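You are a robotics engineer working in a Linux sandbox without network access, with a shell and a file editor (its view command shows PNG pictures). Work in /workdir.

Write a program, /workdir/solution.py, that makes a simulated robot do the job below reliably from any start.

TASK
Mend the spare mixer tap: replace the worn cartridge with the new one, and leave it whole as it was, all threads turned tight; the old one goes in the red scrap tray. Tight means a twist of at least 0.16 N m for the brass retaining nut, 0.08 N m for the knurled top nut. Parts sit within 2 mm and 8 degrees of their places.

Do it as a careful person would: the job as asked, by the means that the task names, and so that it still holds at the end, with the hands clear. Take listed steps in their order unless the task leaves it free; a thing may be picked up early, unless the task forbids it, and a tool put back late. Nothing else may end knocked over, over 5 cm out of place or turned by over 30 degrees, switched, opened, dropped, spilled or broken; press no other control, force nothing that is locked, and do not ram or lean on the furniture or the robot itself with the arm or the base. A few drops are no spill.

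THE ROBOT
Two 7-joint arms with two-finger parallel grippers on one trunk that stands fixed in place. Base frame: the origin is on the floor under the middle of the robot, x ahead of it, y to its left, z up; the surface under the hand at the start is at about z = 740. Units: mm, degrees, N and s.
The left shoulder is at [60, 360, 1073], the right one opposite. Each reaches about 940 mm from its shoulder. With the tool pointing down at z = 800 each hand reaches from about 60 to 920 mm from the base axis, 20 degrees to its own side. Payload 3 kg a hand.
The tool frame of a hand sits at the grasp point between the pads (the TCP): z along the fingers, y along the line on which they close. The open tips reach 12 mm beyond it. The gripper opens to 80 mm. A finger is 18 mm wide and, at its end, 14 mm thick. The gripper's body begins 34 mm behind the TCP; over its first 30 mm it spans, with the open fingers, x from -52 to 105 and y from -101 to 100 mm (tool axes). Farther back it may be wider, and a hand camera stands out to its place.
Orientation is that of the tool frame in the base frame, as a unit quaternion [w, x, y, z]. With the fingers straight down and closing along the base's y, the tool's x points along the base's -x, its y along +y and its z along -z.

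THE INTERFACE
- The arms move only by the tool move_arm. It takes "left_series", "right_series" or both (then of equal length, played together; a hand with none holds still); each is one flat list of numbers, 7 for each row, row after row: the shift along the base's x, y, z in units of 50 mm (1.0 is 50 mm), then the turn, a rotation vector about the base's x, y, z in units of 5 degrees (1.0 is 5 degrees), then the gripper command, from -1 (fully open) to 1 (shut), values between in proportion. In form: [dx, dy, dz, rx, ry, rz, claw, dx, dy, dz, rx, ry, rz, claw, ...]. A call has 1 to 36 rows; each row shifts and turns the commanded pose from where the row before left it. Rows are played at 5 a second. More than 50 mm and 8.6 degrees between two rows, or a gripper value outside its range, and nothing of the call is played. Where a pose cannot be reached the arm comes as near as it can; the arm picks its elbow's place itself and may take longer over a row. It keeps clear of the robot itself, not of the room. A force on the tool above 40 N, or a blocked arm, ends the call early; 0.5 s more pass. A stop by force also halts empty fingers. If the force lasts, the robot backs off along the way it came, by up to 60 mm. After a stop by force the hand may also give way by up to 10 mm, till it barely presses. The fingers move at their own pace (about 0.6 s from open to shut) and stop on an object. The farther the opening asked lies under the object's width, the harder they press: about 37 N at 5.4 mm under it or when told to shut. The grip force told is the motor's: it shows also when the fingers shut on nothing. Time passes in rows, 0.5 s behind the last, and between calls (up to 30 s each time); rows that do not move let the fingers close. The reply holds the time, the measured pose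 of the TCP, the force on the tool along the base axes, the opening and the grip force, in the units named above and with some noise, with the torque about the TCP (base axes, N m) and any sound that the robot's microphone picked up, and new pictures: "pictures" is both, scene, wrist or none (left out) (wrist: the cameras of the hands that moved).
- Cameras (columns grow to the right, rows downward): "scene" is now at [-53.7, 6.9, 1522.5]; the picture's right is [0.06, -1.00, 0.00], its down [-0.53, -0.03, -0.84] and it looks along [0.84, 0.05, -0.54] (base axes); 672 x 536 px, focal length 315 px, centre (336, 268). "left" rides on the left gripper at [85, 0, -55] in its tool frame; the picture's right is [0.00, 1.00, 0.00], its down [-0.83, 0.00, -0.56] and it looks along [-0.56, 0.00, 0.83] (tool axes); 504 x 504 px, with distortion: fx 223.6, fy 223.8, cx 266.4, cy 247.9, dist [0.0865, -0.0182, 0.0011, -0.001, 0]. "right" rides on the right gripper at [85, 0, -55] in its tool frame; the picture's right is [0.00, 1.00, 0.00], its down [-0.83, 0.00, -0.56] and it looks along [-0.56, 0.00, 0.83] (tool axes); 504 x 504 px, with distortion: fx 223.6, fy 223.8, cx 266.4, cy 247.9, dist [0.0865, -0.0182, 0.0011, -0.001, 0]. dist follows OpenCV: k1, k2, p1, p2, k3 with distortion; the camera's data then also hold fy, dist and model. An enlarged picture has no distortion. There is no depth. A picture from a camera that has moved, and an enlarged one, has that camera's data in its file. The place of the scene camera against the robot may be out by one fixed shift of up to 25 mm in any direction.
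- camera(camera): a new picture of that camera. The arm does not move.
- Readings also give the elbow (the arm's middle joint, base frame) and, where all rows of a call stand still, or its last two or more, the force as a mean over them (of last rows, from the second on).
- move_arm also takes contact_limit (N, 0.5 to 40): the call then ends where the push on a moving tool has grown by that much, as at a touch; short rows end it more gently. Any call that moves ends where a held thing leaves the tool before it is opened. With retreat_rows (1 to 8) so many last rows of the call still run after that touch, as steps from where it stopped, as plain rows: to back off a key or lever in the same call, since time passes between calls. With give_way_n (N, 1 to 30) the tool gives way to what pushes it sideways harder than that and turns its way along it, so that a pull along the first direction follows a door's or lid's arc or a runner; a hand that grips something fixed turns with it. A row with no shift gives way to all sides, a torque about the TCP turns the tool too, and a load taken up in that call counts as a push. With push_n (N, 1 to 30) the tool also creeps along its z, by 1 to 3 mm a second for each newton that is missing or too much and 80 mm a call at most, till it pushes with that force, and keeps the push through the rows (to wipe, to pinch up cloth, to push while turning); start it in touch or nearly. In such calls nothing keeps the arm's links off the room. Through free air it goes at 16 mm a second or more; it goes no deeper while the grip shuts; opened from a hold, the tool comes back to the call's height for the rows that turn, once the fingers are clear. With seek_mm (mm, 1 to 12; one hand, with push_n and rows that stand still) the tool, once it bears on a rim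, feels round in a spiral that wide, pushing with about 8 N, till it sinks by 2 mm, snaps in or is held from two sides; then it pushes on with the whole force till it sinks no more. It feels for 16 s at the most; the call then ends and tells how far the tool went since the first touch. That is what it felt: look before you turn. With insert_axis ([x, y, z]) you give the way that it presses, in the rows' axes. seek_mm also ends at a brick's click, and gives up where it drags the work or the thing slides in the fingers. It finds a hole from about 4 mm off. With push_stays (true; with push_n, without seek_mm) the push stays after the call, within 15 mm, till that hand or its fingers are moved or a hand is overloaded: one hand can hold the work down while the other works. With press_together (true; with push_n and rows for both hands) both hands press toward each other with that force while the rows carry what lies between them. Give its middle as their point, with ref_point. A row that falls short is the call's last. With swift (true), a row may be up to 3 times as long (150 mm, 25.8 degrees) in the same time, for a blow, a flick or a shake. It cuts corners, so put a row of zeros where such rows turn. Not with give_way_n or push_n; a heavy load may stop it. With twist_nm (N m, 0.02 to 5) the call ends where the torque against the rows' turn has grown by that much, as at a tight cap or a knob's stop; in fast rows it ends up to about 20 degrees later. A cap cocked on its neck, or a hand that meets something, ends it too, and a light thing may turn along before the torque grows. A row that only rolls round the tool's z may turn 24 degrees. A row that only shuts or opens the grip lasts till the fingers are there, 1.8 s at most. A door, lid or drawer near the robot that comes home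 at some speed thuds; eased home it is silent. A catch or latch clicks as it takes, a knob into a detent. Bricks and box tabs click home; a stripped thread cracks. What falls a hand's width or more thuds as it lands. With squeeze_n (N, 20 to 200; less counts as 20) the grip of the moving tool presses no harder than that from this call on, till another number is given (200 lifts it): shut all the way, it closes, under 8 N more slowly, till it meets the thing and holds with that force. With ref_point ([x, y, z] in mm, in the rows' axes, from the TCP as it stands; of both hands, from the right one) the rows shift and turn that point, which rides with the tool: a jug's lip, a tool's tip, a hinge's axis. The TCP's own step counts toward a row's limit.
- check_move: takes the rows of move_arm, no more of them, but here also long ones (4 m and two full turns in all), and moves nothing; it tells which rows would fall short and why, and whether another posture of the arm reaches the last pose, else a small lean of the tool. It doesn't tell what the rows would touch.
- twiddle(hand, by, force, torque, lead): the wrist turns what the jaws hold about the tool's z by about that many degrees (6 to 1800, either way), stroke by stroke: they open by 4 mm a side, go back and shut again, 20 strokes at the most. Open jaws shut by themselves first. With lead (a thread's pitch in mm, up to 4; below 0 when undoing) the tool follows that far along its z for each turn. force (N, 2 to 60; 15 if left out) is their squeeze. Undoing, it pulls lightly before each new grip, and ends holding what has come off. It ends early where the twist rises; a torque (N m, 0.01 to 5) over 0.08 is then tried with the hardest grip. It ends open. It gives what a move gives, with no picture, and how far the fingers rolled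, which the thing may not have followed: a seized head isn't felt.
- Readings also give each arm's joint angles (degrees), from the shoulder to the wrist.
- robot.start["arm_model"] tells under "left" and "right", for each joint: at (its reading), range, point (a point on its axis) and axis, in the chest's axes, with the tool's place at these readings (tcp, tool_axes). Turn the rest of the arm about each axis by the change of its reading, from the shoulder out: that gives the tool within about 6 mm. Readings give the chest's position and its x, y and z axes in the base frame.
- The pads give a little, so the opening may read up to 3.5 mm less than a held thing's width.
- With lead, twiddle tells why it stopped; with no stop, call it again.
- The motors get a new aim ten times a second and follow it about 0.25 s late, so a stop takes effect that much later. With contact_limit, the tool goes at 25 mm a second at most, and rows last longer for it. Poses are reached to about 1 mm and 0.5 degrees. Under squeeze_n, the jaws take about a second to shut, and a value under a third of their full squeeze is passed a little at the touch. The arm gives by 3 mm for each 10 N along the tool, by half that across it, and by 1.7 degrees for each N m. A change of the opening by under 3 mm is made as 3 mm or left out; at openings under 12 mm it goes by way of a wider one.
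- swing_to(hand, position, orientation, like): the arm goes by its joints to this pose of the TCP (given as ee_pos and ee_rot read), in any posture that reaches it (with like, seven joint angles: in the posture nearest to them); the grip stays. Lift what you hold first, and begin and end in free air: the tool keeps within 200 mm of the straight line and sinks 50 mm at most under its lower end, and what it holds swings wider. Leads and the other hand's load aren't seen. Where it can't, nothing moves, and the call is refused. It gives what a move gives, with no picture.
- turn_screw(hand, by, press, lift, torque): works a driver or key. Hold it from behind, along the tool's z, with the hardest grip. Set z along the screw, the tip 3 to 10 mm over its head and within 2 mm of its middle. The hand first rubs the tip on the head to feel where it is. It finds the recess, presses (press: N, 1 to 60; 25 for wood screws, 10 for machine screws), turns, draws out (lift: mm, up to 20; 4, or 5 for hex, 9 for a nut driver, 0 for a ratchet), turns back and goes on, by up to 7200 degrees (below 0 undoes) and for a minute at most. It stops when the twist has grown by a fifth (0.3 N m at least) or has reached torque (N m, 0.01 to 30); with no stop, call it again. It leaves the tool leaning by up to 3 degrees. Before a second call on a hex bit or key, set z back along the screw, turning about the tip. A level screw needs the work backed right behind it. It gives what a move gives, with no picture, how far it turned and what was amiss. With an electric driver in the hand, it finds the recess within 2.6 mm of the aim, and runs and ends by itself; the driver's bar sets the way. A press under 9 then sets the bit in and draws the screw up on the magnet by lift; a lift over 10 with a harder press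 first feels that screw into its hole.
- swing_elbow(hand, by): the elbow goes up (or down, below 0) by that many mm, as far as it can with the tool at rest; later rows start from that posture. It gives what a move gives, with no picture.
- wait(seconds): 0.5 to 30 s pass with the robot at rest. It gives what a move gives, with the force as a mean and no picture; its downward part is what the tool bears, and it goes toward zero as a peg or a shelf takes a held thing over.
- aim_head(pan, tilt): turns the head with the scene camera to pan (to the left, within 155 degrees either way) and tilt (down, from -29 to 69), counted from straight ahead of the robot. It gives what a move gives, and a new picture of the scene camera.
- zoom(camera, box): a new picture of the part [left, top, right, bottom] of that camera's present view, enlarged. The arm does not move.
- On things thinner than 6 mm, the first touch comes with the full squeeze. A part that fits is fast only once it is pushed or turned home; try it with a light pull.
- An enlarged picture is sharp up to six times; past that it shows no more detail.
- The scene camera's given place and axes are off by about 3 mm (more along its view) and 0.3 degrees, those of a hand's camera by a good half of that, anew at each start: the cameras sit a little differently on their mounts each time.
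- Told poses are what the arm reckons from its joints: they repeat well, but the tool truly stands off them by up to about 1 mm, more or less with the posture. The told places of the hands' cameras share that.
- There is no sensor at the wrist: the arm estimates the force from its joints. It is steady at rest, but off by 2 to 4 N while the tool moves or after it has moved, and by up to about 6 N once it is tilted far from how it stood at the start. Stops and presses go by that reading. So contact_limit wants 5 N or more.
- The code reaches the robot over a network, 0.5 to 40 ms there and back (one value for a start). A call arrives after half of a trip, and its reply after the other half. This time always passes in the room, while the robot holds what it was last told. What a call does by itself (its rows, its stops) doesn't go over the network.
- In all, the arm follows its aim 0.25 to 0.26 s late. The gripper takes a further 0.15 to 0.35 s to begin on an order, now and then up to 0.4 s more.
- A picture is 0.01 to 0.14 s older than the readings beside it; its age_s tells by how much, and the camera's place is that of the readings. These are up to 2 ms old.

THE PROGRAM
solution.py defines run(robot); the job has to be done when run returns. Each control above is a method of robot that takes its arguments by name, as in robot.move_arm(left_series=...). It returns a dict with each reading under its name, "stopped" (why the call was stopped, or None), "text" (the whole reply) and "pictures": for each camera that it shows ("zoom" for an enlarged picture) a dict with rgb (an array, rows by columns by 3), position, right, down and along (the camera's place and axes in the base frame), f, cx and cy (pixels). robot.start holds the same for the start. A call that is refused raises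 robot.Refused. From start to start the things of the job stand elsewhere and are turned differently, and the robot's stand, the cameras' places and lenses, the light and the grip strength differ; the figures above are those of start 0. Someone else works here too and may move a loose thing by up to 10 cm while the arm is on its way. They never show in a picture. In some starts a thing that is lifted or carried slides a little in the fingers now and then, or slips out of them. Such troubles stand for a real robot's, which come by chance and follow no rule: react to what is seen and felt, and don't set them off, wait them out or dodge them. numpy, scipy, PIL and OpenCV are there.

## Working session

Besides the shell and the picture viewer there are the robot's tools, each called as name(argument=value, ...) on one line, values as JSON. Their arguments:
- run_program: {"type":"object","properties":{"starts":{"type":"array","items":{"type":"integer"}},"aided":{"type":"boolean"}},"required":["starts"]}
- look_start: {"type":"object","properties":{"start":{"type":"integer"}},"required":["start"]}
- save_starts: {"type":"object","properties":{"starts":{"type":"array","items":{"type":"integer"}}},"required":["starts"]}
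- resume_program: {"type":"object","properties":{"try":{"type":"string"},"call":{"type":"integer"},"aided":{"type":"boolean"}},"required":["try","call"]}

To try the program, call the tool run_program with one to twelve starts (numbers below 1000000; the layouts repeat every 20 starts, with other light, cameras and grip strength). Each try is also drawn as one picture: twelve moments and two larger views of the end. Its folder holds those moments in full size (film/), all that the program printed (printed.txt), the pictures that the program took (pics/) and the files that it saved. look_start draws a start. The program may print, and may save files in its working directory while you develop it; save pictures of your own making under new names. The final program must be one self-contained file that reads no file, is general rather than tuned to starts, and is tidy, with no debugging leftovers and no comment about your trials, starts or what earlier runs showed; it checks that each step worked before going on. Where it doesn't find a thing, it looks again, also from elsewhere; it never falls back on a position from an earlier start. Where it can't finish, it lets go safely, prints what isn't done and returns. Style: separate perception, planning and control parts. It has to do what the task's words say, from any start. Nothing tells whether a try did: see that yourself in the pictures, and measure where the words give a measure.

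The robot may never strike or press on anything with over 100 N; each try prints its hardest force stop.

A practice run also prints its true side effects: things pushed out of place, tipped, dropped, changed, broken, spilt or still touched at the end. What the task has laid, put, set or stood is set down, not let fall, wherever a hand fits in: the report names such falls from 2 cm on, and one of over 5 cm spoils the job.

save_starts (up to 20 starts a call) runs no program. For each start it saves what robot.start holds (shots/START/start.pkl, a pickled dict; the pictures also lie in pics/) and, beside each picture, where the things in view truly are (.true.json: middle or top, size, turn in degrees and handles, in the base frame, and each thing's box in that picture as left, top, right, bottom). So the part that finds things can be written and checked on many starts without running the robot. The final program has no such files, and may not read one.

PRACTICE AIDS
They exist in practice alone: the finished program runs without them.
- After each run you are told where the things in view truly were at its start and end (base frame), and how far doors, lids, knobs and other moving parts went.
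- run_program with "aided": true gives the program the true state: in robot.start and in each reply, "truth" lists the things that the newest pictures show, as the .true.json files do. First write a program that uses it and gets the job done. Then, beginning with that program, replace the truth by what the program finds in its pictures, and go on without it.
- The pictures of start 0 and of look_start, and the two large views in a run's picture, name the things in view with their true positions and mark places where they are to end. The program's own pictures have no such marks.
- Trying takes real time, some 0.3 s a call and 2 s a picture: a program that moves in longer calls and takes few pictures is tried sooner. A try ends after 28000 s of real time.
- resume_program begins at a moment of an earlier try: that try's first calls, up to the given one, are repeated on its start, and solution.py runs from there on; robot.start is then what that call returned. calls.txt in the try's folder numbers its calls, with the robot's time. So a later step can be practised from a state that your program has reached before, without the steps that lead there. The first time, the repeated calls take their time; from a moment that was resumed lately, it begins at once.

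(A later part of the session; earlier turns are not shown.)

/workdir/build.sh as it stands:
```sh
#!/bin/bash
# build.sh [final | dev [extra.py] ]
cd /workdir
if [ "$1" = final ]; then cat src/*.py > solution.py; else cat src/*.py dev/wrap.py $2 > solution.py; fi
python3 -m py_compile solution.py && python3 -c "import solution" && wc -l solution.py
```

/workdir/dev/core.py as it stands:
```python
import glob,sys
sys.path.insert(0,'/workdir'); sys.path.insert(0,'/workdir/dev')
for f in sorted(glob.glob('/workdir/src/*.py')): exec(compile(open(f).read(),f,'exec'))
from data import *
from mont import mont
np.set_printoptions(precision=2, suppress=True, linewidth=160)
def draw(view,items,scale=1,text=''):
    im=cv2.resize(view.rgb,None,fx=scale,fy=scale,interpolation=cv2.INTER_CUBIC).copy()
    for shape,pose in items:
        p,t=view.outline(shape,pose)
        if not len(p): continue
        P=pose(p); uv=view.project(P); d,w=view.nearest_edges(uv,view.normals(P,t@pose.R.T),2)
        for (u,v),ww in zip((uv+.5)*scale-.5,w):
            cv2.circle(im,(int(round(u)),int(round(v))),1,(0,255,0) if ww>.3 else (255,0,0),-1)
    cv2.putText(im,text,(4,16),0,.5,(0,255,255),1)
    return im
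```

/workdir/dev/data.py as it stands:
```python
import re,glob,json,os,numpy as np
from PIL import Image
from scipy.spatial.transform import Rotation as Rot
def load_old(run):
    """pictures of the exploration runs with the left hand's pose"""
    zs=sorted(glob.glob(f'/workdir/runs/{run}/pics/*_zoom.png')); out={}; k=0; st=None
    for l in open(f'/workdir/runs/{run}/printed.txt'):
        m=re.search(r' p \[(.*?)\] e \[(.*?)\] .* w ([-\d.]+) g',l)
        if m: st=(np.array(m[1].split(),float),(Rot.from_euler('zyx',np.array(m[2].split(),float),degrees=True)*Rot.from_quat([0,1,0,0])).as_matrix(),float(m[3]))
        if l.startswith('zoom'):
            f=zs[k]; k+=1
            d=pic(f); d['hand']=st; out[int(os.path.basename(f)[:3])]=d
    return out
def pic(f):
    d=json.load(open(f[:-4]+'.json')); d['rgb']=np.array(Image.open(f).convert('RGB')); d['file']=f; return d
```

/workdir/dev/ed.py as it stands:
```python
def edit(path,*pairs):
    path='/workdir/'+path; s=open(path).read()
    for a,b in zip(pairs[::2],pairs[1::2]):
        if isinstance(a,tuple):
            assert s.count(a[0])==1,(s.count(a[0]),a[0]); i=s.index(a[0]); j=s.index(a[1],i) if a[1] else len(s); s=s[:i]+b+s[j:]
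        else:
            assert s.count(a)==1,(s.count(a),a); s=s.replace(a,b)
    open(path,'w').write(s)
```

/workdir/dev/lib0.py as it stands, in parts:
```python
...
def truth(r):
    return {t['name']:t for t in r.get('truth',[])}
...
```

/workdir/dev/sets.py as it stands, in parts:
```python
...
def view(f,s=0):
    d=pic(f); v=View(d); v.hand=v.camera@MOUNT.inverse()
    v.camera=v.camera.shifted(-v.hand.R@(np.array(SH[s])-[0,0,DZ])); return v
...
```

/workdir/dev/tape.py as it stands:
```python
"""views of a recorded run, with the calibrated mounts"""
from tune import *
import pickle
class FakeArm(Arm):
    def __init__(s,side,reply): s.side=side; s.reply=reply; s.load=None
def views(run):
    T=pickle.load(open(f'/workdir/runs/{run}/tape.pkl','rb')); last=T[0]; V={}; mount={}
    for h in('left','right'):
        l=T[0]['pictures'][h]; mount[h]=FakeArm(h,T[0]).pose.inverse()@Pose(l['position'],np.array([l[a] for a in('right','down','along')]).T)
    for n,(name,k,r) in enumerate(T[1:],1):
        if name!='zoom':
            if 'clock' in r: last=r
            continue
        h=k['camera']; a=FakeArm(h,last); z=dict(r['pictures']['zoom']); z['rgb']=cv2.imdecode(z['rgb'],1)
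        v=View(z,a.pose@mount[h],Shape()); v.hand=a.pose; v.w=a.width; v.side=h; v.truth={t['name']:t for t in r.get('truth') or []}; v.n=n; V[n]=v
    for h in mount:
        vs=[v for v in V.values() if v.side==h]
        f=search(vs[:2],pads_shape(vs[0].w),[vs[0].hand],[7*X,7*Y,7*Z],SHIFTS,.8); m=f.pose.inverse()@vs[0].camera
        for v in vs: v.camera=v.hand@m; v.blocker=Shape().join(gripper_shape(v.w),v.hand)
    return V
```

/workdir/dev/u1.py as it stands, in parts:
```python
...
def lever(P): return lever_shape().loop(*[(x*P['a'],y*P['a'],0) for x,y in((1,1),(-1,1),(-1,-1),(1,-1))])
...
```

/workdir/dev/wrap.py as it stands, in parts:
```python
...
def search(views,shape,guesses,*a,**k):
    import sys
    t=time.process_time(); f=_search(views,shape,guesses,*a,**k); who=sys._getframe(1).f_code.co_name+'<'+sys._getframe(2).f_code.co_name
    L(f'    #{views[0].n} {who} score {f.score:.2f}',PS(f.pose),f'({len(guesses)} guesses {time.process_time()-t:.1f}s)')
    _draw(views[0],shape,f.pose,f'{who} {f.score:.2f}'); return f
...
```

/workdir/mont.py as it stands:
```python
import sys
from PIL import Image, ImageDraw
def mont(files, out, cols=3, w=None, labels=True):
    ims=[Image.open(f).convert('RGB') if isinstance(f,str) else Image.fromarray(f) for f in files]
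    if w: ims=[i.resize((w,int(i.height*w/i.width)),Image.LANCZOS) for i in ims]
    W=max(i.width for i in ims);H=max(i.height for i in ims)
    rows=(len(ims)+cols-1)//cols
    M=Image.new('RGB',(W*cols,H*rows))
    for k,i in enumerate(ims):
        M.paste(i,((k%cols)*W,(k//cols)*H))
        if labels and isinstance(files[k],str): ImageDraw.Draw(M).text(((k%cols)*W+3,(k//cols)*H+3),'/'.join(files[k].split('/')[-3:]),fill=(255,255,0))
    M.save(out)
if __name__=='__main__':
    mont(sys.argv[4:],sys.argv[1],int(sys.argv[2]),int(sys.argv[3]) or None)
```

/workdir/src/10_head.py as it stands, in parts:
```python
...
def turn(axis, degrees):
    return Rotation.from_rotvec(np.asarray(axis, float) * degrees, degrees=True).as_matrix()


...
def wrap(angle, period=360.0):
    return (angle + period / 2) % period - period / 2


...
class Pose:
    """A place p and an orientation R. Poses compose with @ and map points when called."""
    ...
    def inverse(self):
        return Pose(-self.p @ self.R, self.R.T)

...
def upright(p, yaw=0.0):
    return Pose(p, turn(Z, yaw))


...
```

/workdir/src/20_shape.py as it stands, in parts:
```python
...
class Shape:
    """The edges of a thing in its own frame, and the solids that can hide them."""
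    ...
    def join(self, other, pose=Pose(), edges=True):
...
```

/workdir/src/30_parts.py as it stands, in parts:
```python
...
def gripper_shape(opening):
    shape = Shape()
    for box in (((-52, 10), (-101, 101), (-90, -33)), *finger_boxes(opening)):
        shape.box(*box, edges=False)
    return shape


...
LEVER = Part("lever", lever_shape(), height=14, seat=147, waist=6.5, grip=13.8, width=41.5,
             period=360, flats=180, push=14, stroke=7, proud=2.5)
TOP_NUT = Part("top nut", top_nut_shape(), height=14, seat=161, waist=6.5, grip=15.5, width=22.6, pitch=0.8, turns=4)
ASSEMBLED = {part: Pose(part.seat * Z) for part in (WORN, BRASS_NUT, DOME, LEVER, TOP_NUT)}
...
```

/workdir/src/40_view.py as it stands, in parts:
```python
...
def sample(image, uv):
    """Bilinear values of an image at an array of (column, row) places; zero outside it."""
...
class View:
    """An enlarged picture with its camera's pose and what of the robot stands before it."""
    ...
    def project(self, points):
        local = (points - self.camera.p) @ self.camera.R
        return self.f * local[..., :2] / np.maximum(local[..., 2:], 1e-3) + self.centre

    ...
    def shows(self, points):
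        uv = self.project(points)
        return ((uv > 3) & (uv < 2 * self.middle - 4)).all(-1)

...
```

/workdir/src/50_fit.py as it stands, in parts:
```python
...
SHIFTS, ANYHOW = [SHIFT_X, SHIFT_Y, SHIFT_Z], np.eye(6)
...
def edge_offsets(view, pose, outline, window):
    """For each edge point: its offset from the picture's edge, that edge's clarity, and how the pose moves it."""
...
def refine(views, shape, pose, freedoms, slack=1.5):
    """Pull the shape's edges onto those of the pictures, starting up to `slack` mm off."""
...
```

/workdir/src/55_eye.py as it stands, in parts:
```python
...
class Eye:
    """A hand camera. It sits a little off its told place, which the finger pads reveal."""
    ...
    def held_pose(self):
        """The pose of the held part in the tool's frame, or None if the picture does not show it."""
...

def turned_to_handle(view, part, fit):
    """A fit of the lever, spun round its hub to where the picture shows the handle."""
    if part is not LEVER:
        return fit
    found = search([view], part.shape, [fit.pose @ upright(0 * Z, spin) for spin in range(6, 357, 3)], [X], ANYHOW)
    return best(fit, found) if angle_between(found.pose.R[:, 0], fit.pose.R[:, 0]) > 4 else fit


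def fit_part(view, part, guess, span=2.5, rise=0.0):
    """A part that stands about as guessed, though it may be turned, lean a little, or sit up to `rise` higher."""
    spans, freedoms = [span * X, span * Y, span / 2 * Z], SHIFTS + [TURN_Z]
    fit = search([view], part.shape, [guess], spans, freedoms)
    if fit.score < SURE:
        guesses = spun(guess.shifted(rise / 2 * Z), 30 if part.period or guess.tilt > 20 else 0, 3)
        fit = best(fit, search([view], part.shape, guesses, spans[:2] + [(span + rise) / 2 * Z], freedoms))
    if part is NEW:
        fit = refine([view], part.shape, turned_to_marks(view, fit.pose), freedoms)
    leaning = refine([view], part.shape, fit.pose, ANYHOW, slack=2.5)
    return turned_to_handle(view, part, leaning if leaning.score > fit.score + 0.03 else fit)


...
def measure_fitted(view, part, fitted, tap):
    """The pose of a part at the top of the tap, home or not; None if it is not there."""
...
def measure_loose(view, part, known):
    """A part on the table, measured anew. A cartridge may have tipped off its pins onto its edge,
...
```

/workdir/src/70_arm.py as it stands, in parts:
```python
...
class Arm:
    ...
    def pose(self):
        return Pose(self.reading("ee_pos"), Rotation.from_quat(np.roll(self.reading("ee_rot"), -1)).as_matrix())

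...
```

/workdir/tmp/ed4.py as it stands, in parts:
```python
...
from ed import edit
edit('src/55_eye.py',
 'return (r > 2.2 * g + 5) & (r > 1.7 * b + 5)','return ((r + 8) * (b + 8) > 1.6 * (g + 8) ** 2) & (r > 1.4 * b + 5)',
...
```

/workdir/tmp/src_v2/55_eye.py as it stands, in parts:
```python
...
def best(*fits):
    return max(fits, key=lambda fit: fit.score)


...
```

```bash
cd /workdir && for s in 22 86 4; do echo "== $s"; sed -n '/install dome/,/install lever/p' runs/051_start$s/log.txt | sed -n '/= put/,$p' | grep -v '^    #\| wait ' | sed -E "s/\{'contact_limit': /cl /; s/q7 [-0-9.]+//; s/ t [0-9.]+//; s/ g [0-9.]+//" | cut -c1-170; done; for s in 89 8 22 86 4; do echo "== $s"; sed -n '/> recheck/,$p' runs/051_start$s/log.txt | grep -v '^  [0-9]' | cut -c1-150 | head -12; done;  sed -n '/> recheck/,$p' runs/051_start89/log.txt | grep -v '^  [0-9]\|^    #' | cut -c1-150
```

```text
== 22
   = put [ 0.45 -0.27  0.65]
  252 move l n5  [808.6 135.7 943.7] yaw -2.1 tilt 0.4  F [-0.8, 0.7, 0.1] Tz -0.11 w 63.8 
  253 move l n2  [808.6 135.4 907.6] yaw -2.1 tilt 0.2  F [1.2, 1.9, -0.6] Tz -0.06 w 25.8 
  255 move l n1 cl 20} [808.4 135.9 903.2] yaw -2.1 tilt 0.4  F [0.4, 1.2, -0.9] Tz 0.13 w 25.8 
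  256 move l n1 cl 20} [808.4 136.  900.8] yaw -2.1 tilt 0.4  F [0.5, 2.5, -1.2] Tz 0.14 w 25.8 
  257 move l n1 cl 20} [808.7 135.8 899.9] yaw -2.1 tilt 0.3  F [0.0, 2.4, 1.7] Tz 0.21 w 25.8 
  258 move l n1 cl 20} [808.8 135.8 899.9] yaw -2.1 tilt 0.2  F [-1.6, 2.8, 5.0] Tz 0.21 w 25.8 
  259 move l n1 cl 20} [808.7 135.8 899.8] yaw -2.1 tilt 0.3  F [-1.7, 3.7, 9.3] Tz 0.19 w 25.8 
  260 move l n1 cl 20} [808.7 135.9 899.7] yaw -2.1 tilt 0.4  F [-2.0, 2.7, 11.6] Tz 0.18 w 25.8 
  261 move l n1 cl 20} [808.5 136.1 899.5] yaw -2.1 tilt 0.5  F [-1.4, 2.1, 16.8] Tz 0.26 w 25.8 
  262 move l n1 cl 20} [808.  135.9 898.7] yaw -2.1 tilt 0.7  F [0.0, 1.5, 18.8] Tz 0.11 w 25.8 ['heard: snap']
  263 move l n4 cl 40} [808.9 136.  899.8] yaw -1.9 tilt 0.1  F [1.1, 2.0, -1.3] Tz 0.07 w 25.8 
  264 move l n3  [808.9 136.2 905.4] yaw -1.9 tilt 0.1  F [1.3, 2.4, -0.9] Tz -0.14 w 42.0 
  265 move l n3  [809.  135.8 944.2] yaw -1.9 tilt 0.1  F [-1.7, 1.2, -1.3] Tz -0.09 w 65.9 
   = seat dome cover [  0.55  -0.12 127.71] yaw -0.3 tilt 0.0 tap [809.1  135.65 739.9 ] yaw -2.1 tilt 0.0
> install lever
== 86
   = put [ 0.01 -0.39  0.73]
  253 move l n5  [753.2  75.6 949.4] yaw -0.2 tilt 1.2  F [-0.6, 0.0, -2.0] Tz -0.05 w 63.3 
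  254 move l n2  [752.7  75.4 910.5] yaw 0.3 tilt 0.3  F [-0.8, 1.2, -0.3] Tz 0.03 w 26.3 
  256 move l n1 cl 20} [752.8  75.7 908.2] yaw -0.2 tilt 0.3  F [-1.5, 1.0, 0.3] Tz 0.16 w 26.3 
  257 move l n1 cl 20} [752.7  75.5 905.3] yaw -0.2 tilt 0.3  F [-1.0, 0.7, 0.2] Tz 0.14 w 26.3 
  258 move l n1 cl 20} [752.8  75.5 904.5] yaw -0.2 tilt 0.3  F [-0.9, 1.4, 3.0] Tz 0.11 w 26.6 
  259 move l n1 cl 20} [753.1  75.4 904.4] yaw -0.2 tilt 0.3  F [-1.8, 1.9, 7.2] Tz 0.11 w 26.6 
  260 move l n1 cl 20} [753.   75.6 904.3] yaw -0.2 tilt 0.4  F [-0.8, 0.6, 10.1] Tz 0.09 w 26.6 
  261 move l n1 cl 20} [752.9  75.7 904.2] yaw -0.2 tilt 0.5  F [0.1, 1.0, 14.2] Tz 0.09 w 26.6 
  262 move l n1 cl 20} [752.7  76.2 903. ] yaw -0.2 tilt 0.5  F [-0.7, 0.9, 15.1] Tz 0.16 w 26.3 ['heard: snap']
  263 move l n3 cl 40} [752.6  76.1 903.8] yaw -0.2 tilt 0.4  F [-1.5, 0.7, 0.0] Tz 0.14 w 26.3 
  264 move l n3  [753.1  75.5 910.4] yaw 0.3 tilt 0.4  F [-0.5, 0.0, -2.2] Tz 0.1 w 42.3 
  265 move l n3  [752.7  75.8 948.1] yaw -0.2 tilt 0.4  F [-0.5, 0.1, -1.8] Tz 0.05 w 66.4 
   = seat dome cover [  0.46   0.02 127.6 ] yaw 0.2 tilt 0.0 tap [752.81  75.83 744.31] yaw -0.1 tilt 0.0
> install lever
== 4
   = put [ 0.23 -0.07  1.26]
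  257 move l n5  [823.4 119.9 933.1] yaw -5.6 tilt 0.6  F [-0.4, 0.2, 1.9] Tz -0.2 w 64.1 
  258 move l n2  [822.9 119.5 894.2] yaw -5.6 tilt 0.1  F [-0.4, 0.6, 0.7] Tz -0.23 w 26.0 
  260 move l n1 cl 20} [822.7 119.7 891.6] yaw -5.6 tilt 0.1  F [0.8, 0.5, 1.7] Tz -0.2 w 26.0 
  261 move l n1 cl 20} [822.6 119.5 889.5] yaw -5.6 tilt 0.1  F [0.3, 0.0, 2.4] Tz -0.11 w 26.0 
  262 move l n1 cl 20} [822.8 119.4 889.3] yaw -5.6 tilt 0.0  F [0.1, -0.1, 5.4] Tz -0.1 w 26.0 
  263 move l n1 cl 20} [822.6 119.7 889.2] yaw -5.6 tilt 0.3  F [0.4, -0.6, 8.2] Tz -0.1 w 26.0 
  264 move l n1 cl 20} [822.6 119.9 889.1] yaw -5.6 tilt 0.4  F [0.1, -0.6, 11.3] Tz -0.1 w 26.0 
  265 move l n1 cl 20} [822.5 120.  889. ] yaw -5.6 tilt 0.5  F [0.7, -0.6, 15.7] Tz -0.13 w 26.0 
  266 move l n1 cl 20} [822.4 120.  889. ] yaw -5.6 tilt 0.6  F [-0.2, -0.2, 17.9] Tz -0.13 w 26.0 
  267 move l n1 cl 20} [822.4 120.1 888.2] yaw -5.6 tilt 0.7  F [3.4, 0.2, 20.5] Tz -0.15 w 25.8 ['heard: snap']
  268 move l n4 cl 40} [822.4 120.1 888.3] yaw -5.6 tilt 0.1  F [0.2, 0.3, 1.7] Tz -0.15 w 26.0 
  269 move l n3  [823.1 120.2 894.3] yaw -5.6 tilt 0.0  F [-0.4, 0.4, 0.7] Tz -0.16 w 42.0 
  270 move l n3  [813.1 123.2 932. ] yaw -5.6 tilt 0.1  F [-0.3, -1.0, -1.2] Tz 0.04 w 66.1 
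   = seat dome cover [  0.24   0.03 128.13] yaw 0.2 tilt 0.0 tap [823.07 120.18 728.79] yaw -5.9 tilt 0.0
> install lever
== 89
> recheck lever
    #387 measure_stand<find_tap score 0.69 [702.77 305.33 739.77] yaw 4.8 tilt 0.0 (1 guesses 0.2s)
    #388 measure_neck<inspect score 0.75 [702.72 305.27 739.9 ] yaw 4.8 tilt 0.0 (1 guesses 0.1s)
    #388 fit_part<<genexpr> score 0.75 [702.58 305.42 887.08] yaw 5.4 tilt 0.1 (1 guesses 0.1s)
    #388 turned_to_handle<fit_part score 0.86 [703.04 305.42 886.95] yaw -3.1 tilt 1.3 (117 guesses 0.3s)
    #388 fit_part<<genexpr> score 0.75 [703.31 305.48 886.89] yaw 4.7 tilt 2.0 (1 guesses 0.0s)
    #388 turned_to_handle<fit_part score 0.86 [703.04 305.42 886.94] yaw -3.1 tilt 1.3 (117 guesses 0.3s)
    #388 fit_part<<genexpr> score 0.49 [704.52 305.58 886.68] yaw 4.1 tilt 5.0 (1 guesses 0.0s)
    #388 fit_part<<genexpr> score 0.63 [704.48 305.41 886.59] yaw -2.0 tilt 5.0 (21 guesses 0.1s)
    #388 turned_to_handle<fit_part score 0.77 [703.   305.4  886.95] yaw -6.4 tilt 1.2 (117 guesses 0.3s)
   = seat lever [  0.35   0.1  146.98] yaw -7.9 tilt 1.3 tap [702.7  305.29 739.96] yaw 4.8 tilt 0.0
> remove top nut
== 8
> recheck lever
    #333 measure_stand<find_tap score 0.61 [697.16  69.78 744.34] yaw -2.7 tilt 0.0 (1 guesses 0.1s)
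    #333 measure_stand<find_tap score 0.61 [697.16  69.78 744.32] yaw -2.7 tilt 0.0 (5 guesses 0.2s)
    #334 measure_neck<inspect score 0.61 [697.47  69.75 743.94] yaw -2.7 tilt 0.0 (1 guesses 0.1s)
    #334 fit_part<<genexpr> score 0.57 [698.34  70.14 891.17] yaw 0.8 tilt 3.5 (1 guesses 0.1s)
    #334 fit_part<<genexpr> score 0.68 [698.45  69.96 890.87] yaw -9.8 tilt 3.5 (21 guesses 0.1s)
    #334 turned_to_handle<fit_part score 0.76 [697.39  69.97 891.19] yaw -178.7 tilt 0.8 (117 guesses 0.3s)
    #334 fit_part<<genexpr> score 0.75 [697.81  69.97 891.14] yaw -4.1 tilt 2.0 (1 guesses 0.0s)
    #334 turned_to_handle<fit_part score 0.76 [697.38  69.97 891.2 ] yaw -178.7 tilt 0.8 (117 guesses 0.3s)
    #334 fit_part<<genexpr> score 0.51 [697.58  70.   891.1 ] yaw -0.7 tilt 5.0 (1 guesses 0.0s)
    #334 fit_part<<genexpr> score 0.62 [698.91  69.72 891.21] yaw -9.1 tilt 5.0 (21 guesses 0.1s)
    #334 turned_to_handle<fit_part score 0.74 [697.36  69.98 891.23] yaw -179.1 tilt 0.8 (117 guesses 0.3s)
== 22
> recheck lever
    #347 measure_stand<find_tap score 0.69 [808.17 135.52 740.53] yaw -2.4 tilt 0.0 (1 guesses 0.2s)
    #348 measure_neck<inspect score 0.68 [808.68 135.52 739.95] yaw -2.2 tilt 0.0 (1 guesses 0.1s)
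    #348 fit_part<<genexpr> score 0.63 [810.28 135.48 886.84] yaw -1.2 tilt 5.1 (1 guesses 0.1s)
    #348 turned_to_handle<fit_part score 0.80 [808.88 135.34 886.88] yaw -5.4 tilt 1.1 (117 guesses 0.3s)
    #348 fit_part<<genexpr> score 0.88 [809.17 135.33 886.88] yaw -1.9 tilt 2.0 (1 guesses 0.0s)
    #348 turned_to_handle<fit_part score 0.73 [808.89 135.33 886.86] yaw -98.5 tilt 1.1 (117 guesses 0.3s)
    #348 fit_part<<genexpr> score 0.62 [809.28 135.32 886.63] yaw -2.3 tilt 5.0 (1 guesses 0.0s)
    #348 turned_to_handle<fit_part score 0.70 [808.9  135.34 886.88] yaw 107.2 tilt 1.2 (117 guesses 0.3s)
   = seat lever [  0.42  -0.29 146.61] yaw 1.3 tilt 1.2 tap [808.51 135.64 740.25] yaw -2.2 tilt 0.0
> stand_clear 
== 86
> recheck lever
    #347 measure_stand<find_tap score 0.72 [752.61  75.73 744.18] yaw -0.0 tilt 0.0 (1 guesses 0.2s)
    #348 measure_neck<inspect score 0.68 [752.64  75.75 744.2 ] yaw -0.1 tilt 0.0 (1 guesses 0.1s)
    #348 fit_part<<genexpr> score 0.71 [753.56  75.48 890.71] yaw 1.1 tilt 4.3 (1 guesses 0.1s)
    #348 turned_to_handle<fit_part score 0.76 [752.51  75.47 891.09] yaw -3.1 tilt 1.3 (117 guesses 0.3s)
    #348 fit_part<<genexpr> score 0.81 [752.73  75.46 891.11] yaw 0.5 tilt 2.0 (1 guesses 0.0s)
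    #348 turned_to_handle<fit_part score 0.67 [752.55  75.46 891.04] yaw -104.9 tilt 1.3 (117 guesses 0.3s)
    #348 fit_part<<genexpr> score 0.61 [753.46  75.47 890.68] yaw -0.0 tilt 5.0 (1 guesses 0.0s)
    #348 fit_part<<genexpr> score 0.56 [753.37  75.51 891.86] yaw 1.8 tilt 5.0 (21 guesses 0.1s)
    #348 turned_to_handle<fit_part score 0.68 [752.54  75.45 891.04] yaw -104.2 tilt 1.2 (117 guesses 0.3s)
   = seat lever [ -0.19  -0.31 146.99] yaw 1.6 tilt 1.3 tap [752.74  75.77 744.08] yaw -0.1 tilt 0.0
> stand_clear 
== 4
> recheck lever
    #352 measure_stand<find_tap score 0.65 [822.67 120.1  728.64] yaw -5.6 tilt 0.0 (1 guesses 0.1s)
    #353 measure_neck<inspect score 0.69 [822.57 120.17 728.81] yaw -5.6 tilt 0.0 (1 guesses 0.1s)
    #353 fit_part<<genexpr> score 0.65 [823.61 120.17 876.02] yaw -4.4 tilt 4.7 (1 guesses 0.1s)
    #353 turned_to_handle<fit_part score 0.71 [822.59 120.3  876.17] yaw 168.7 tilt 1.4 (117 guesses 0.3s)
    #353 fit_part<<genexpr> score 0.85 [822.73 120.32 876.24] yaw -5.1 tilt 2.0 (1 guesses 0.0s)
    #353 turned_to_handle<fit_part score 0.71 [822.59 120.3  876.18] yaw 168.7 tilt 1.5 (117 guesses 0.3s)
    #353 fit_part<<genexpr> score 0.64 [823.54 120.24 875.88] yaw -5.6 tilt 5.0 (1 guesses 0.0s)
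    #353 turned_to_handle<fit_part score 0.71 [822.6  120.3  876.17] yaw 168.4 tilt 1.5 (117 guesses 0.3s)
   = seat lever [  0.05   0.18 147.5 ] yaw 0.5 tilt 2.0 tap [822.66 120.14 728.75] yaw -5.6 tilt 0.0
> stand_clear 
> recheck lever
   = seat lever [  0.35   0.1  146.98] yaw -7.9 tilt 1.3 tap [702.7  305.29 739.96] yaw 4.8 tilt 0.0
> remove top nut
> take_off top nut
   = seat top nut [  0.58  -0.08 160.49] yaw -0.3 tilt 0.0 tap [702.65 305.29 739.96] yaw 4.8 tilt 0.0
> set_down left 
   = held top nut [-2.02  0.09 16.2 ] [ 0.22 -0.66  0.08]
> install lever
> take_off lever
   = seat lever [  0.38  -0.02 148.2 ] yaw -2.9 tilt 4.9 tap [702.55 305.22 739.81] yaw 4.8 tilt 0.0
   = held lever [ 0.04 -0.01 14.29] [ 0.09 -0.45 -0.32]
   = put [ 0.21 -0.13  0.34]
   = seat lever [  0.29  -0.1  147.86] yaw 0.2 tilt 3.0 tap [702.47 305.19 739.44] yaw 4.8 tilt 0.0
> install top nut
> pick_up top nut 
   = grip left [493.46 407.92 754.88] yaw 4.4 tilt 0.0 spin, lean [0. 0.] open 42.6
   = grip left [493.18 407.99 754.9 ] yaw 4.4 tilt 0.0 spin, lean [0. 0.] open 42.6
   = held top nut [ 0.07  0.05 14.99] [ 0.34 -0.57 -0.1 ]
   = put [ 0.75 -0.15  2.79]
   = seat top nut [  0.39  -0.09 161.05] yaw -0.1 tilt 0.0 tap [702.5  305.18 739.51] yaw 4.7 tilt 0.0
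> stand_clear 
```

```bash
cd /workdir && cat dev/tune.py | head -20; ls runs/051_start8/o334* runs/050_start8/o273* runs/050_start8/o293*; python3 - <<'EOF'
import pickle,cv2,numpy as np
def raw(run,n):
    T=pickle.load(open(f'runs/{run}/tape.pkl','rb')); return cv2.imdecode(T[n][2]['pictures']['zoom']['rgb'],1)[...,::-1]
import glob
a=[raw('051_start8',334),raw('050_start8',273),raw('050_start8',293)]
b=[cv2.imread(sorted(glob.glob('runs/051_start8/o334*'))[4]),cv2.imread(sorted(glob.glob('runs/050_start8/o273*'))[0]),cv2.imread(sorted(glob.glob('runs/050_start8/o293*'))[0])]
print([x.shape for x in a+b])
cv2.imwrite('tmp/m.png',np.vstack([np.hstack(a),np.hstack(b)]))
EOF
```

```text
from core import *
import core, builtins
from scipy.optimize import least_squares
class Tape:
    mode=None; log=[]; i=0
def taped(fn):
    def g(*a,**k):
        if Tape.mode=='play':
            Tape.i+=1; return Tape.log[Tape.i-1]
        r=fn(*a,**k)
        if Tape.mode=='rec': Tape.log.append(r)
        return r
    return g
core.round=taped(builtins.round); Shape.hides=taped(Shape.hides); View.shows=taped(View.shows)
def tune(scene,P,sig,windows=(12,8,5,3,3),show=True):
    """scene(P) -> list of (view, shape, pose); P dict of params; sig: prior sd per param (default 3)"""
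    names=list(P); x0=np.array([P[n] for n in names],float); x=x0.copy()
    sd=np.array([sig.get(n,3.) for n in names])
    def proj(x):
        out=[]
runs/050_start8/o273_061.jpg
runs/050_start8/o273_062.jpg
runs/050_start8/o293_063.jpg
runs/050_start8/o293_064.jpg
runs/051_start8/o334_081.jpg
runs/051_start8/o334_082.jpg
runs/051_start8/o334_083.jpg
runs/051_start8/o334_084.jpg
runs/051_start8/o334_085.jpg
runs/051_start8/o334_086.jpg
runs/051_start8/o334_087.jpg
runs/051_start8/o334_088.jpg
runs/051_start8/o334_089.jpg
[(504, 504, 3), (504, 504, 3), (504, 504, 3), (504, 504, 3), (504, 504, 3), (504, 504, 3)]
```

View /workdir/tmp/m.png

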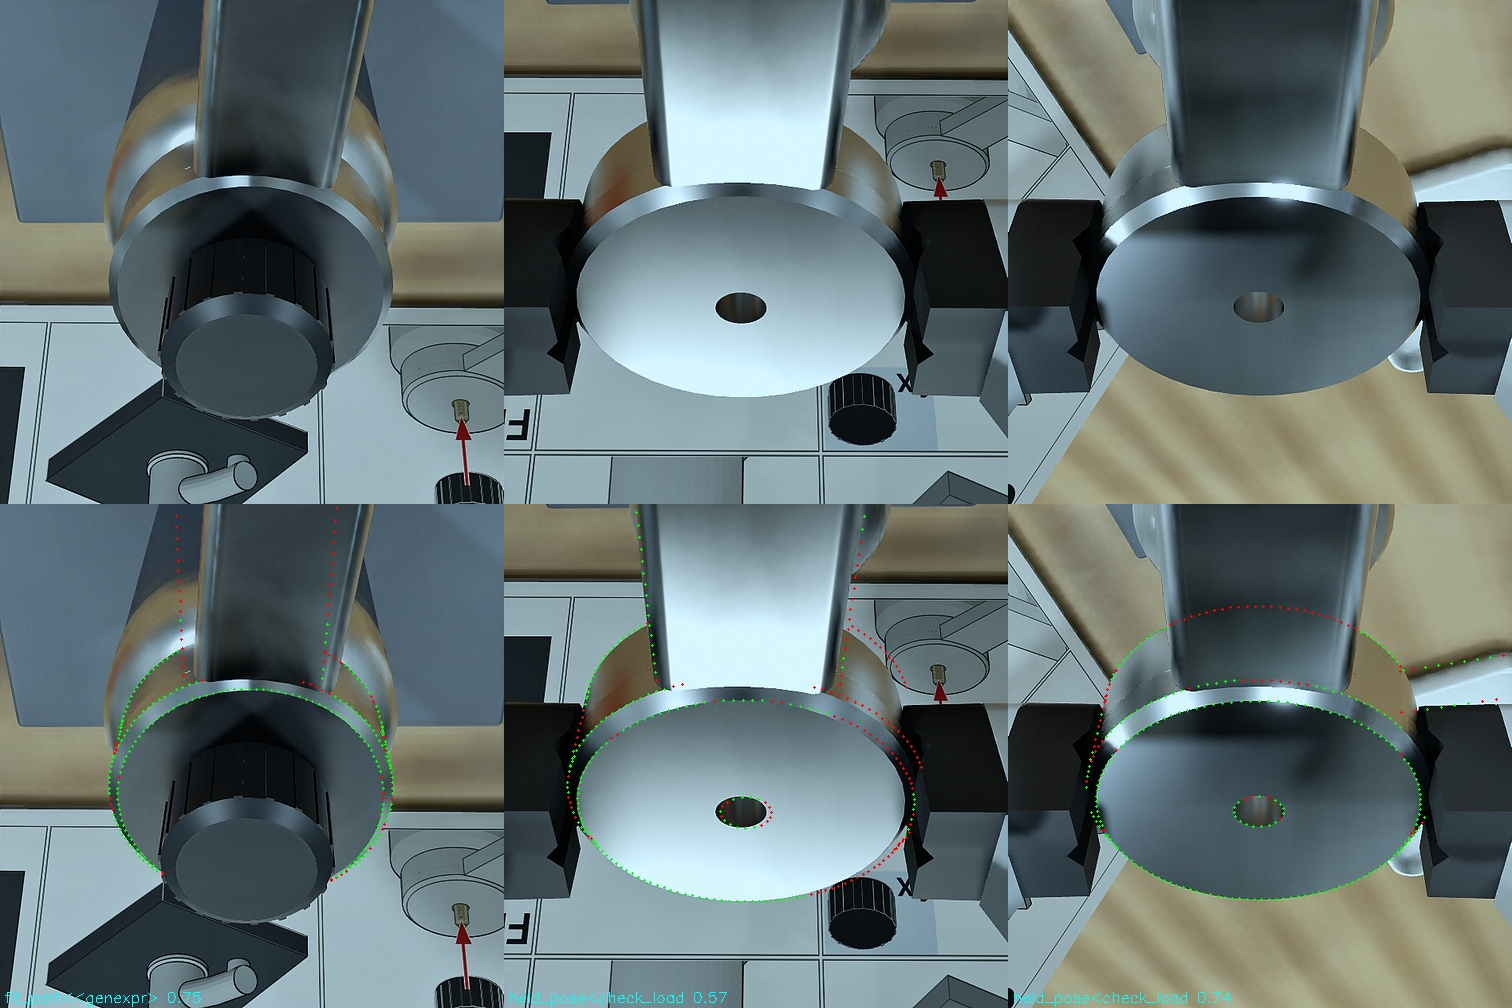

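```bash
cd /workdir && cat dev/core.py; cat > dev/levercases.py <<'EOF'
from tape import *
import re,glob,sys
from multiprocessing import Pool
num=r'\[ *([-0-9.]+) +([-0-9.]+) +([-0-9.]+) *\] yaw ([-0-9.]+) tilt ([-0-9.]+)'
def one(d):
    run=d.split('/')[-1]; out=[]
    lines=open(d+'/log.txt').read().split('\n'); seen=set()
    if not any('turned_to_handle' in l for l in lines): return []
    V=views(run)
    for i,l in enumerate(lines):
        m=re.match(r'    #(\d+) (held_pose<|fit_part<<genexpr|fit_part<measure_loose).*score [0-9.]+ '+num,l)
        if not m: continue
        n=int(m[1])
        if n in seen or not any(x.startswith(f'    #{n} turned_to') for x in lines[i:i+4]): continue
        seen.add(n); v=V[n]; t=v.truth.get('tap lever')
        if not t or t['tilt']>9: continue
        c=dict(run=run,n=n,kind={'held_pose<':'held','fit_part<<genexpr':'fitted'}.get(m[2],'loose'),yaw=t['yaw']+90,tilt=t['tilt'],p=[float(x) for x in m.groups()[2:5]],
               pic=dict(f=v.f,cx=v.centre[0]+.5,cy=v.centre[1]+.5,rgb=v.rgb),cam=(v.camera.p,v.camera.R),hand=(v.hand.p,v.hand.R),w=v.w)
        if c['kind']=='fitted':
            s=[x for x in lines[i:i+14] if '= seat lever' in x]
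            if not s: continue
            g=[float(x) for x in re.search('tap '+num,s[0]).groups()]; c['tap']=g[:4]
            c['nut']=[x for x in lines[:i] if x.startswith('> ')][-1].startswith('> recheck')
        out.append(c)
    return out
if __name__=='__main__':
    C=sum(Pool(4).map(one,[d for p in('036','049','050','051') for d in sorted(glob.glob(f'/workdir/runs/{p}_*'))]),[])
    pickle.dump(C,open('/workdir/tmp/lever.pkl','wb')); print(Counter(c['kind'] for c in C))
EOF
cat > dev/levertest.py <<'EOF'
from core import *
import pickle,time
from multiprocessing import Pool
C=pickle.load(open('/workdir/tmp/lever.pkl','rb'))
def one(i):
    c=C[i]; rng=np.random.default_rng(i); hand=Pose(*c['hand'])
    v=View(c['pic'],Pose(*c['cam']),Shape().join(gripper_shape(c['w']),hand)); t=time.process_time()
    off=rng.choice([0,0,rng.uniform(-10,10),rng.uniform(-180,180)])
    if c['kind']=='held':
        class A: pose=hand; load=LEVER; settle=lambda:0
        A.load_pose=hand.inverse()@Pose(hand([0,0,13.8]),hand.R@turn(Y,180)@turn(Z,c['yaw']-hand.yaw+off))
        e=Eye.__new__(Eye); e.arm=A; e.look=lambda *a:v; e.hand_shape=lambda:0
        p=e.held_pose(); p=p and hand@p
    elif c['kind']=='fitted':
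        F={k:x for k,x in ASSEMBLED.items() if k is not TOP_NUT or c['nut']}; F[LEVER]=upright(F[LEVER].p,off)
        p=measure_fitted(v,LEVER,F,upright(c['tap'][:3],c['tap'][3]))
    else:
        p=measure_loose(v,LEVER,upright(c['p']+rng.normal(0,1,3)*[2,2,.7],c['yaw']+off))
    return (wrap(p.yaw-c['yaw']),p.tilt-c['tilt'],time.process_time()-t,off) if p else (999,0,0,off)
R=np.array(Pool(4).map(one,range(len(C))))
for k in('held','fitted','loose'):
    r=R[[c['kind']==k for c in C]]; ok=np.abs(r[:,0])<2.5
    print(k,len(r),'bad',(~ok).sum(),'yaw mean %.2f sd %.2f tilt %.2f sd %.2f time %.2f'%(r[ok,0].mean(),r[ok,0].std(),r[ok,1].mean(),r[ok,1].std(),r[:,2].mean()))
for c,r in zip(C,R):
    if abs(r[0])>2.5: print('  ',c['run'],c['n'],c['kind'],np.round(r,1))
EOF
cd dev && nproc && time python3 levercases.py && time python3 levertest.py
```

```text
import glob,sys
sys.path.insert(0,'/workdir'); sys.path.insert(0,'/workdir/dev')
for f in sorted(glob.glob('/workdir/src/*.py')): exec(compile(open(f).read(),f,'exec'))
from data import *
from mont import mont
np.set_printoptions(precision=2, suppress=True, linewidth=160)
def draw(view,items,scale=1,text=''):
    im=cv2.resize(view.rgb,None,fx=scale,fy=scale,interpolation=cv2.INTER_CUBIC).copy()
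    for shape,pose in items:
        p,t=view.outline(shape,pose)
        if not len(p): continue
        P=pose(p); uv=view.project(P); d,w=view.nearest_edges(uv,view.normals(P,t@pose.R.T),2)
        for (u,v),ww in zip((uv+.5)*scale-.5,w):
            cv2.circle(im,(int(round(u)),int(round(v))),1,(0,255,0) if ww>.3 else (255,0,0),-1)
    cv2.putText(im,text,(4,16),0,.5,(0,255,255),1)
    return im
2
Counter({'fitted': 79, 'held': 71, 'loose': 34})
held 71 bad 2 yaw mean -0.01 sd 0.64 tilt 0.15 sd 0.31 time 0.24
fitted 79 bad 0 yaw mean -0.24 sd 0.64 tilt 0.24 sd 0.50 time 1.28
loose 34 bad 2 yaw mean 0.40 sd 0.60 tilt 0.00 sd 0.00 time 0.20
   049_start20 294 loose [3.1 0.  0.2 9.1]
   050_start22 271 held [-2.5  0.4  0.2  3.5]
   050_start8 263 loose [-2.9  0.   0.2 -6.9]
   050_start84 284 held [-2.6  0.5  0.2 -2.3]
real	0m15.364s
user	0m28.142s
sys	0m1.348s

real	1m5.237s
user	2m5.527s
sys	0m0.454s
```

```bash
cd /workdir && python3 - <<'EOF'
import sys; sys.path.insert(0,'dev')
from ed import edit
edit('src/55_eye.py',
('def turned_to_handle(view, part, fit):','def fit_part('),
'''def turned_to_handle(view, part, fit):
    """A fit of the lever, spun round its hub to where the picture shows the handle."""
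    def support(pose):
        outline = view.outline(part.shape, pose)
        return (edge_offsets(view, pose, outline, 3)[1] - 0.25).sum() if len(outline[0]) else 0

    if part is not LEVER:
        return fit
    fit = best(fit, search([view], part.shape, [fit.pose], [2 * X, 2 * Y, 2 * Z], ANYHOW, step=0.7))
    spins = sorted((fit.pose @ upright(0 * Z, spin) for spin in range(360)), key=support)
    return best(fit, *(refine([view], part.shape, pose, ANYHOW, slack=0.5) for pose in spins[-4:]))


''')
EOF
cd dev && time python3 levertest.py
```

```text
held 71 bad 1 yaw mean 0.02 sd 0.41 tilt 0.19 sd 0.32 time 0.81
fitted 79 bad 0 yaw mean 0.08 sd 0.63 tilt 0.19 sd 0.44 time 5.81
loose 34 bad 0 yaw mean 0.38 sd 0.50 tilt 0.00 sd 0.00 time 0.84
   050_start8 293 held [ 152.9    0.1    0.7 -125.7]
real	4m39.886s
user	9m5.134s
sys	0m0.594s
```

```bash
cd /workdir/dev && cat > handle.py <<'EOF'
from core import *
import pickle
C=pickle.load(open('/workdir/tmp/lever.pkl','rb'))
H=Pose(10*Z,turn(Y,7.2))
for kind in('held','fitted','loose'):
  prof=[]
  for c in C:
    if c['kind']!=kind or c['tilt']>1: continue
    hand=Pose(*c['hand']); v=View(c['pic'],Pose(*c['cam']),Shape().join(gripper_shape(c['w']),hand))
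    f=search([v],LEVER.shape,[Pose(c['p'],turn(Z,c['yaw'])@turn(Y,-c['tilt']))],[2*X,2*Y,2*Z],ANYHOW,step=.7)
    if f.score<.75 or abs(wrap(f.pose.yaw-c['yaw']))>1.5: continue
    ys=np.arange(7,11.1,.25); row=[]
    for y in ys:
        P=f.pose(H([[x,s*y,0] for x in range(-40,-23) for s in(1,-1)])); P=P[v.shows(P)]
        row.append(np.minimum(3,sample(v.tensor,v.project(P))[:,0]).mean())
    prof.append(row)
  print(kind,len(prof)); print(ys); print(np.mean(prof,0))
EOF
python3 handle.py
```

```text
held 67
[ 7.    7.25  7.5   7.75  8.    8.25  8.5   8.75  9.    9.25  9.5   9.75 10.   10.25 10.5  10.75 11.  ]
[0.23 0.29 0.93 1.63 1.78 2.57 2.53 2.44 2.27 2.21 2.5  1.59 0.9  0.67 0.65 0.66 0.69]
fitted 2
[ 7.    7.25  7.5   7.75  8.    8.25  8.5   8.75  9.    9.25  9.5   9.75 10.   10.25 10.5  10.75 11.  ]
[0.83 1.24 1.25 1.41 2.15 1.83 2.29 2.48 2.48 2.8  2.72 2.54 2.06 1.88 1.48 1.3  1.27]
loose 34
[ 7.    7.25  7.5   7.75  8.    8.25  8.5   8.75  9.    9.25  9.5   9.75 10.   10.25 10.5  10.75 11.  ]
[0.54 0.8  1.21 1.59 2.18 2.41 2.62 2.6  2.32 2.69 2.7  1.84 1.79 1.71 1.09 0.72 0.66]
```

```bash
cd /workdir/dev && cat > h2.py <<'EOF'
from core import *
import pickle
C=pickle.load(open('/workdir/tmp/lever.pkl','rb'))
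ims=[]
for c in C:
  if (c['run'],c['n']) in(('050_start8',293),('050_start8',273),('051_start8',334)):
    hand=Pose(*c['hand']); v=View(c['pic'],Pose(*c['cam']),Shape().join(gripper_shape(c['w']),hand))
    f=search([v],LEVER.shape,[Pose(c['p'],turn(Z,c['yaw']))],[2*X,2*Y,2*Z],ANYHOW,step=.7); print(f.score,f.count,f.evidence,f.pose.yaw,c['yaw'])
    s=[]
    for a in range(360):
        p=f.pose@upright(0*Z,a); o=v.outline(LEVER.shape,p); s.append((edge_offsets(v,p,o,3)[1]-.25).sum())
    print([(a,round(s[a])) for a in np.argsort(s)[::-1][:12]],np.median(s))
    ims.append(draw(v,[(LEVER.shape,f.pose)]))
    g=refine([v],LEVER.shape,f.pose@upright(0*Z,153),ANYHOW,.5); print(g.score,g.count,g.evidence)
    ims.append(draw(v,[(LEVER.shape,g.pose)]))
cv2.imwrite('../tmp/m.png',np.vstack([np.hstack(ims[::2]),np.hstack(ims[1::2])])[...,::-1])
EOF
python3 h2.py
```

```text
0.8633106350898743 301 184.60650116205215 -4.027500949754907 -4.0
[(np.int64(0), 188), (np.int64(359), 178), (np.int64(357), 173), (np.int64(358), 172), (np.int64(2), 167), (np.int64(185), 165), (np.int64(184), 161), (np.int64(356), 161), (np.int64(1), 159), (np.int64(355), 158), (np.int64(183), 156), (np.int64(3), 156)] 142.79858
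0.630687952041626 365 138.95110249519348
0.8258970379829407 301 173.34500843286514 65.49862190545069 66.0
[(np.int64(0), 180), (np.int64(153), 180), (np.int64(154), 180), (np.int64(2), 164), (np.int64(150), 164), (np.int64(3), 160), (np.int64(358), 159), (np.int64(1), 159), (np.int64(359), 158), (np.int64(357), 158), (np.int64(4), 156), (np.int64(87), 155)] 141.94533
0.7241626381874084 371 175.91433876752853
0.6973205208778381 353 157.90414386987686 -9.231887277382585 -9.0
[(np.int64(1), 174), (np.int64(0), 164), (np.int64(2), 162), (np.int64(358), 162), (np.int64(191), 159), (np.int64(359), 159), (np.int64(357), 158), (np.int64(190), 158), (np.int64(189), 151), (np.int64(3), 151), (np.int64(4), 148), (np.int64(192), 147)] 121.83053
0.5271096229553223 411 113.89205503463745
```

View /workdir/tmp/m.png

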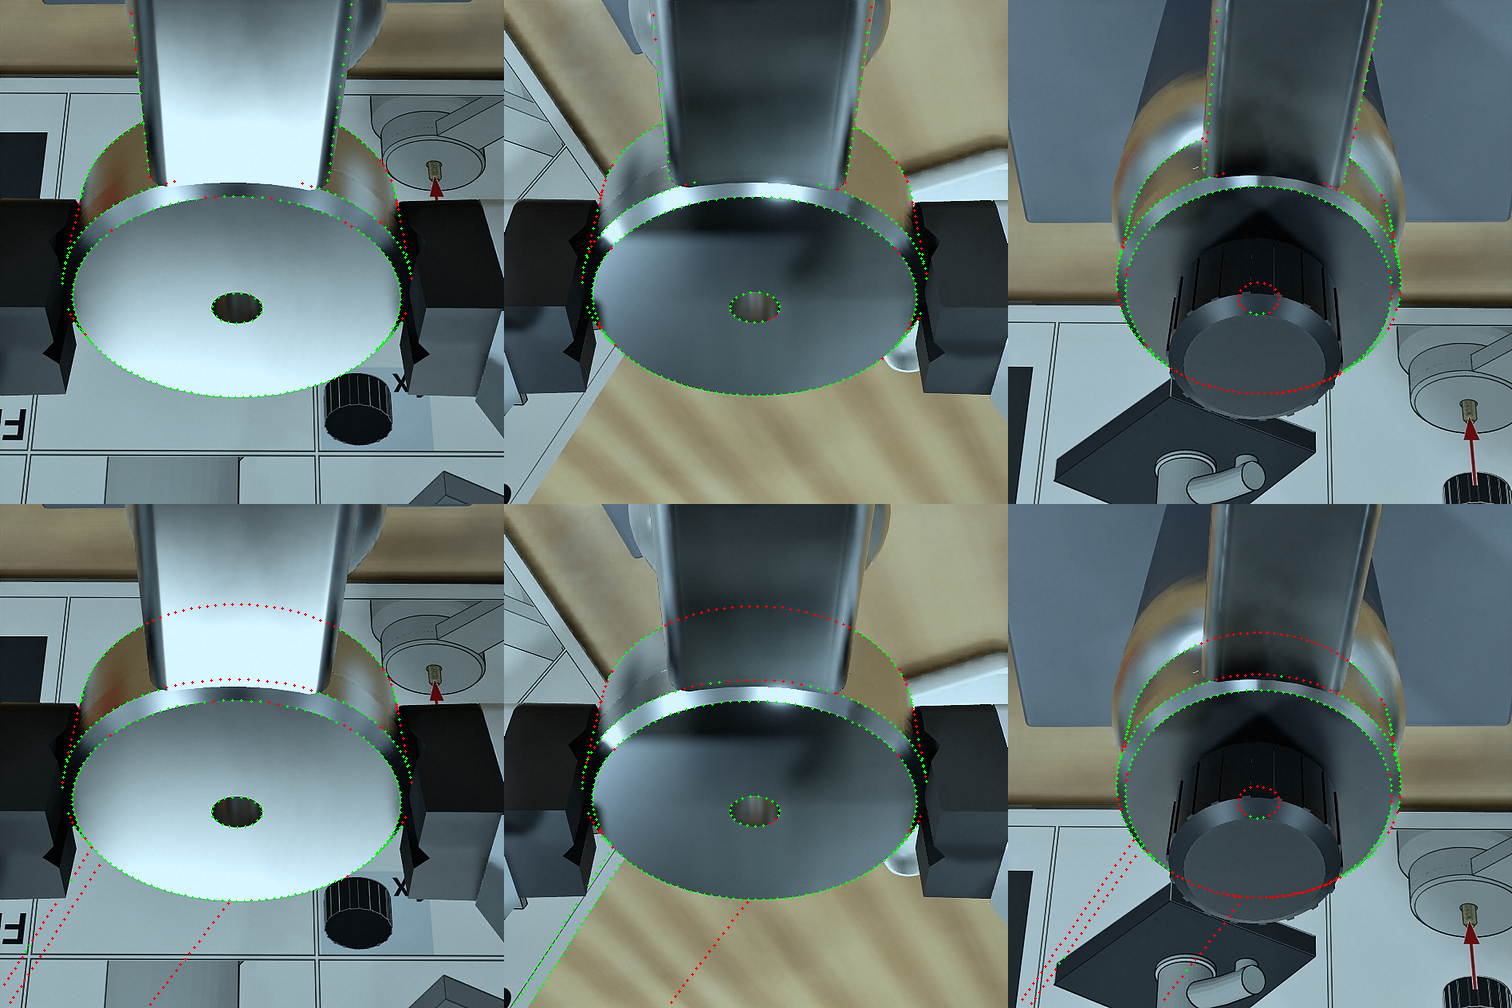

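```bash
cd /workdir && python3 - <<'EOF'
import sys; sys.path.insert(0,'dev')
from ed import edit
edit('src/55_eye.py',
('def turned_to_handle(view, part, fit):','def fit_part('),
'''def turned_to_handle(view, part, fit):
    """A fit of the lever, spun round its hub to where the picture shows the handle."""
    def support(pose):
        outline = view.outline(part.shape, pose)
        return (edge_offsets(view, pose, outline, 3)[1] - 0.5).sum() if len(outline[0]) else 0

    if part is not LEVER:
        return fit
    fit = best(fit, search([view], part.shape, [fit.pose], [2 * X, 2 * Y, 2 * Z], ANYHOW, step=0.7))
    spins = sorted((fit.pose @ upright(0 * Z, spin) for spin in np.arange(0, 360, 1.5)), key=support)
    fits = [fit, *(refine([view], part.shape, pose, ANYHOW, slack=0.5) for pose in spins[-4:])]
    return max(fits, key=lambda found: support(found.pose))


''')
EOF
cd dev && time python3 levertest.py
```

```text
held 71 bad 0 yaw mean -0.02 sd 0.42 tilt 0.19 sd 0.32 time 0.60
fitted 79 bad 0 yaw mean 0.01 sd 0.57 tilt 0.14 sd 0.38 time 4.17
loose 34 bad 0 yaw mean 0.27 sd 0.57 tilt 0.00 sd 0.00 time 0.62
real	3m20.815s
user	6m33.766s
sys	0m0.494s
```

```bash
cd /workdir && cat dev/x.py && ./build.sh dev dev/x.py
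```

```text
_draw_out=Arm.draw_out
def _stepwise(s,height,limit):
    if limit==21 and s.load in (DOME,WORN):
        F=[]; s.settle(); F.append(s.reading('ft_force')[2])
        for i in range(20):
            s.play([s.aim.shifted(1.0*Z)]); F.append(s.reading('ft_force')[2])
            if 'pop' in s.reply['text'] or F[-1]<-24 or (i>5 and F[-1]>min(F[:-3])): break
        print('pull',s.load.name,min(F),F[0],len(F))
    return _draw_out(s,height,limit)
Arm.draw_out=_stepwise
_rng=None; _drops=[0]; _SEED=1; _P=0.45; _MAX=4
_go=Arm.go
def _dropping(s,*corners,opening=None):
    global _rng
    if _rng is None: _rng=np.random.default_rng([_SEED,int(abs(sum(s.robot.start['pictures']['left']['position']))*100)])
    if s.load and not s.opening and level_distance(s.aim.p,corners[-1].p)>100 and _drops[0]<_MAX and _rng.random()<_P:
        plan,start=[],s.aim
        for c in corners: plan,start=plan+line(start,c,15),c
        k=_rng.integers(1,len(plan)); plan=line(s.aim,s.aim,1)+plan[:k]
        s.play(plan[:-3]); s.opening=s.width+7; s.play(plan[-3:]); s.play([s.opening]); _drops[0]+=1
        print('DROP',s.load.name,s.pose.p); L('DROP',s.load.name,s.pose.p)
        s.free_place,s.free_wrist=s.aim.p,s.wrist
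        s.play([0.0])
    return _go(s,*corners,opening=opening)
Arm.go=_dropping
def _HOOK(job,name,a):
    if name in('hunt',):
        T={t['name']:t for c in('scene','left','right') for t in job.robot.r.camera(camera=c)['truth']}
        L('   truth',[(t['centre'],t.get('yaw'),t.get('tilt')) for n,t in T.items() if a[0].name.split()[0] in n])
1993 solution.py
```

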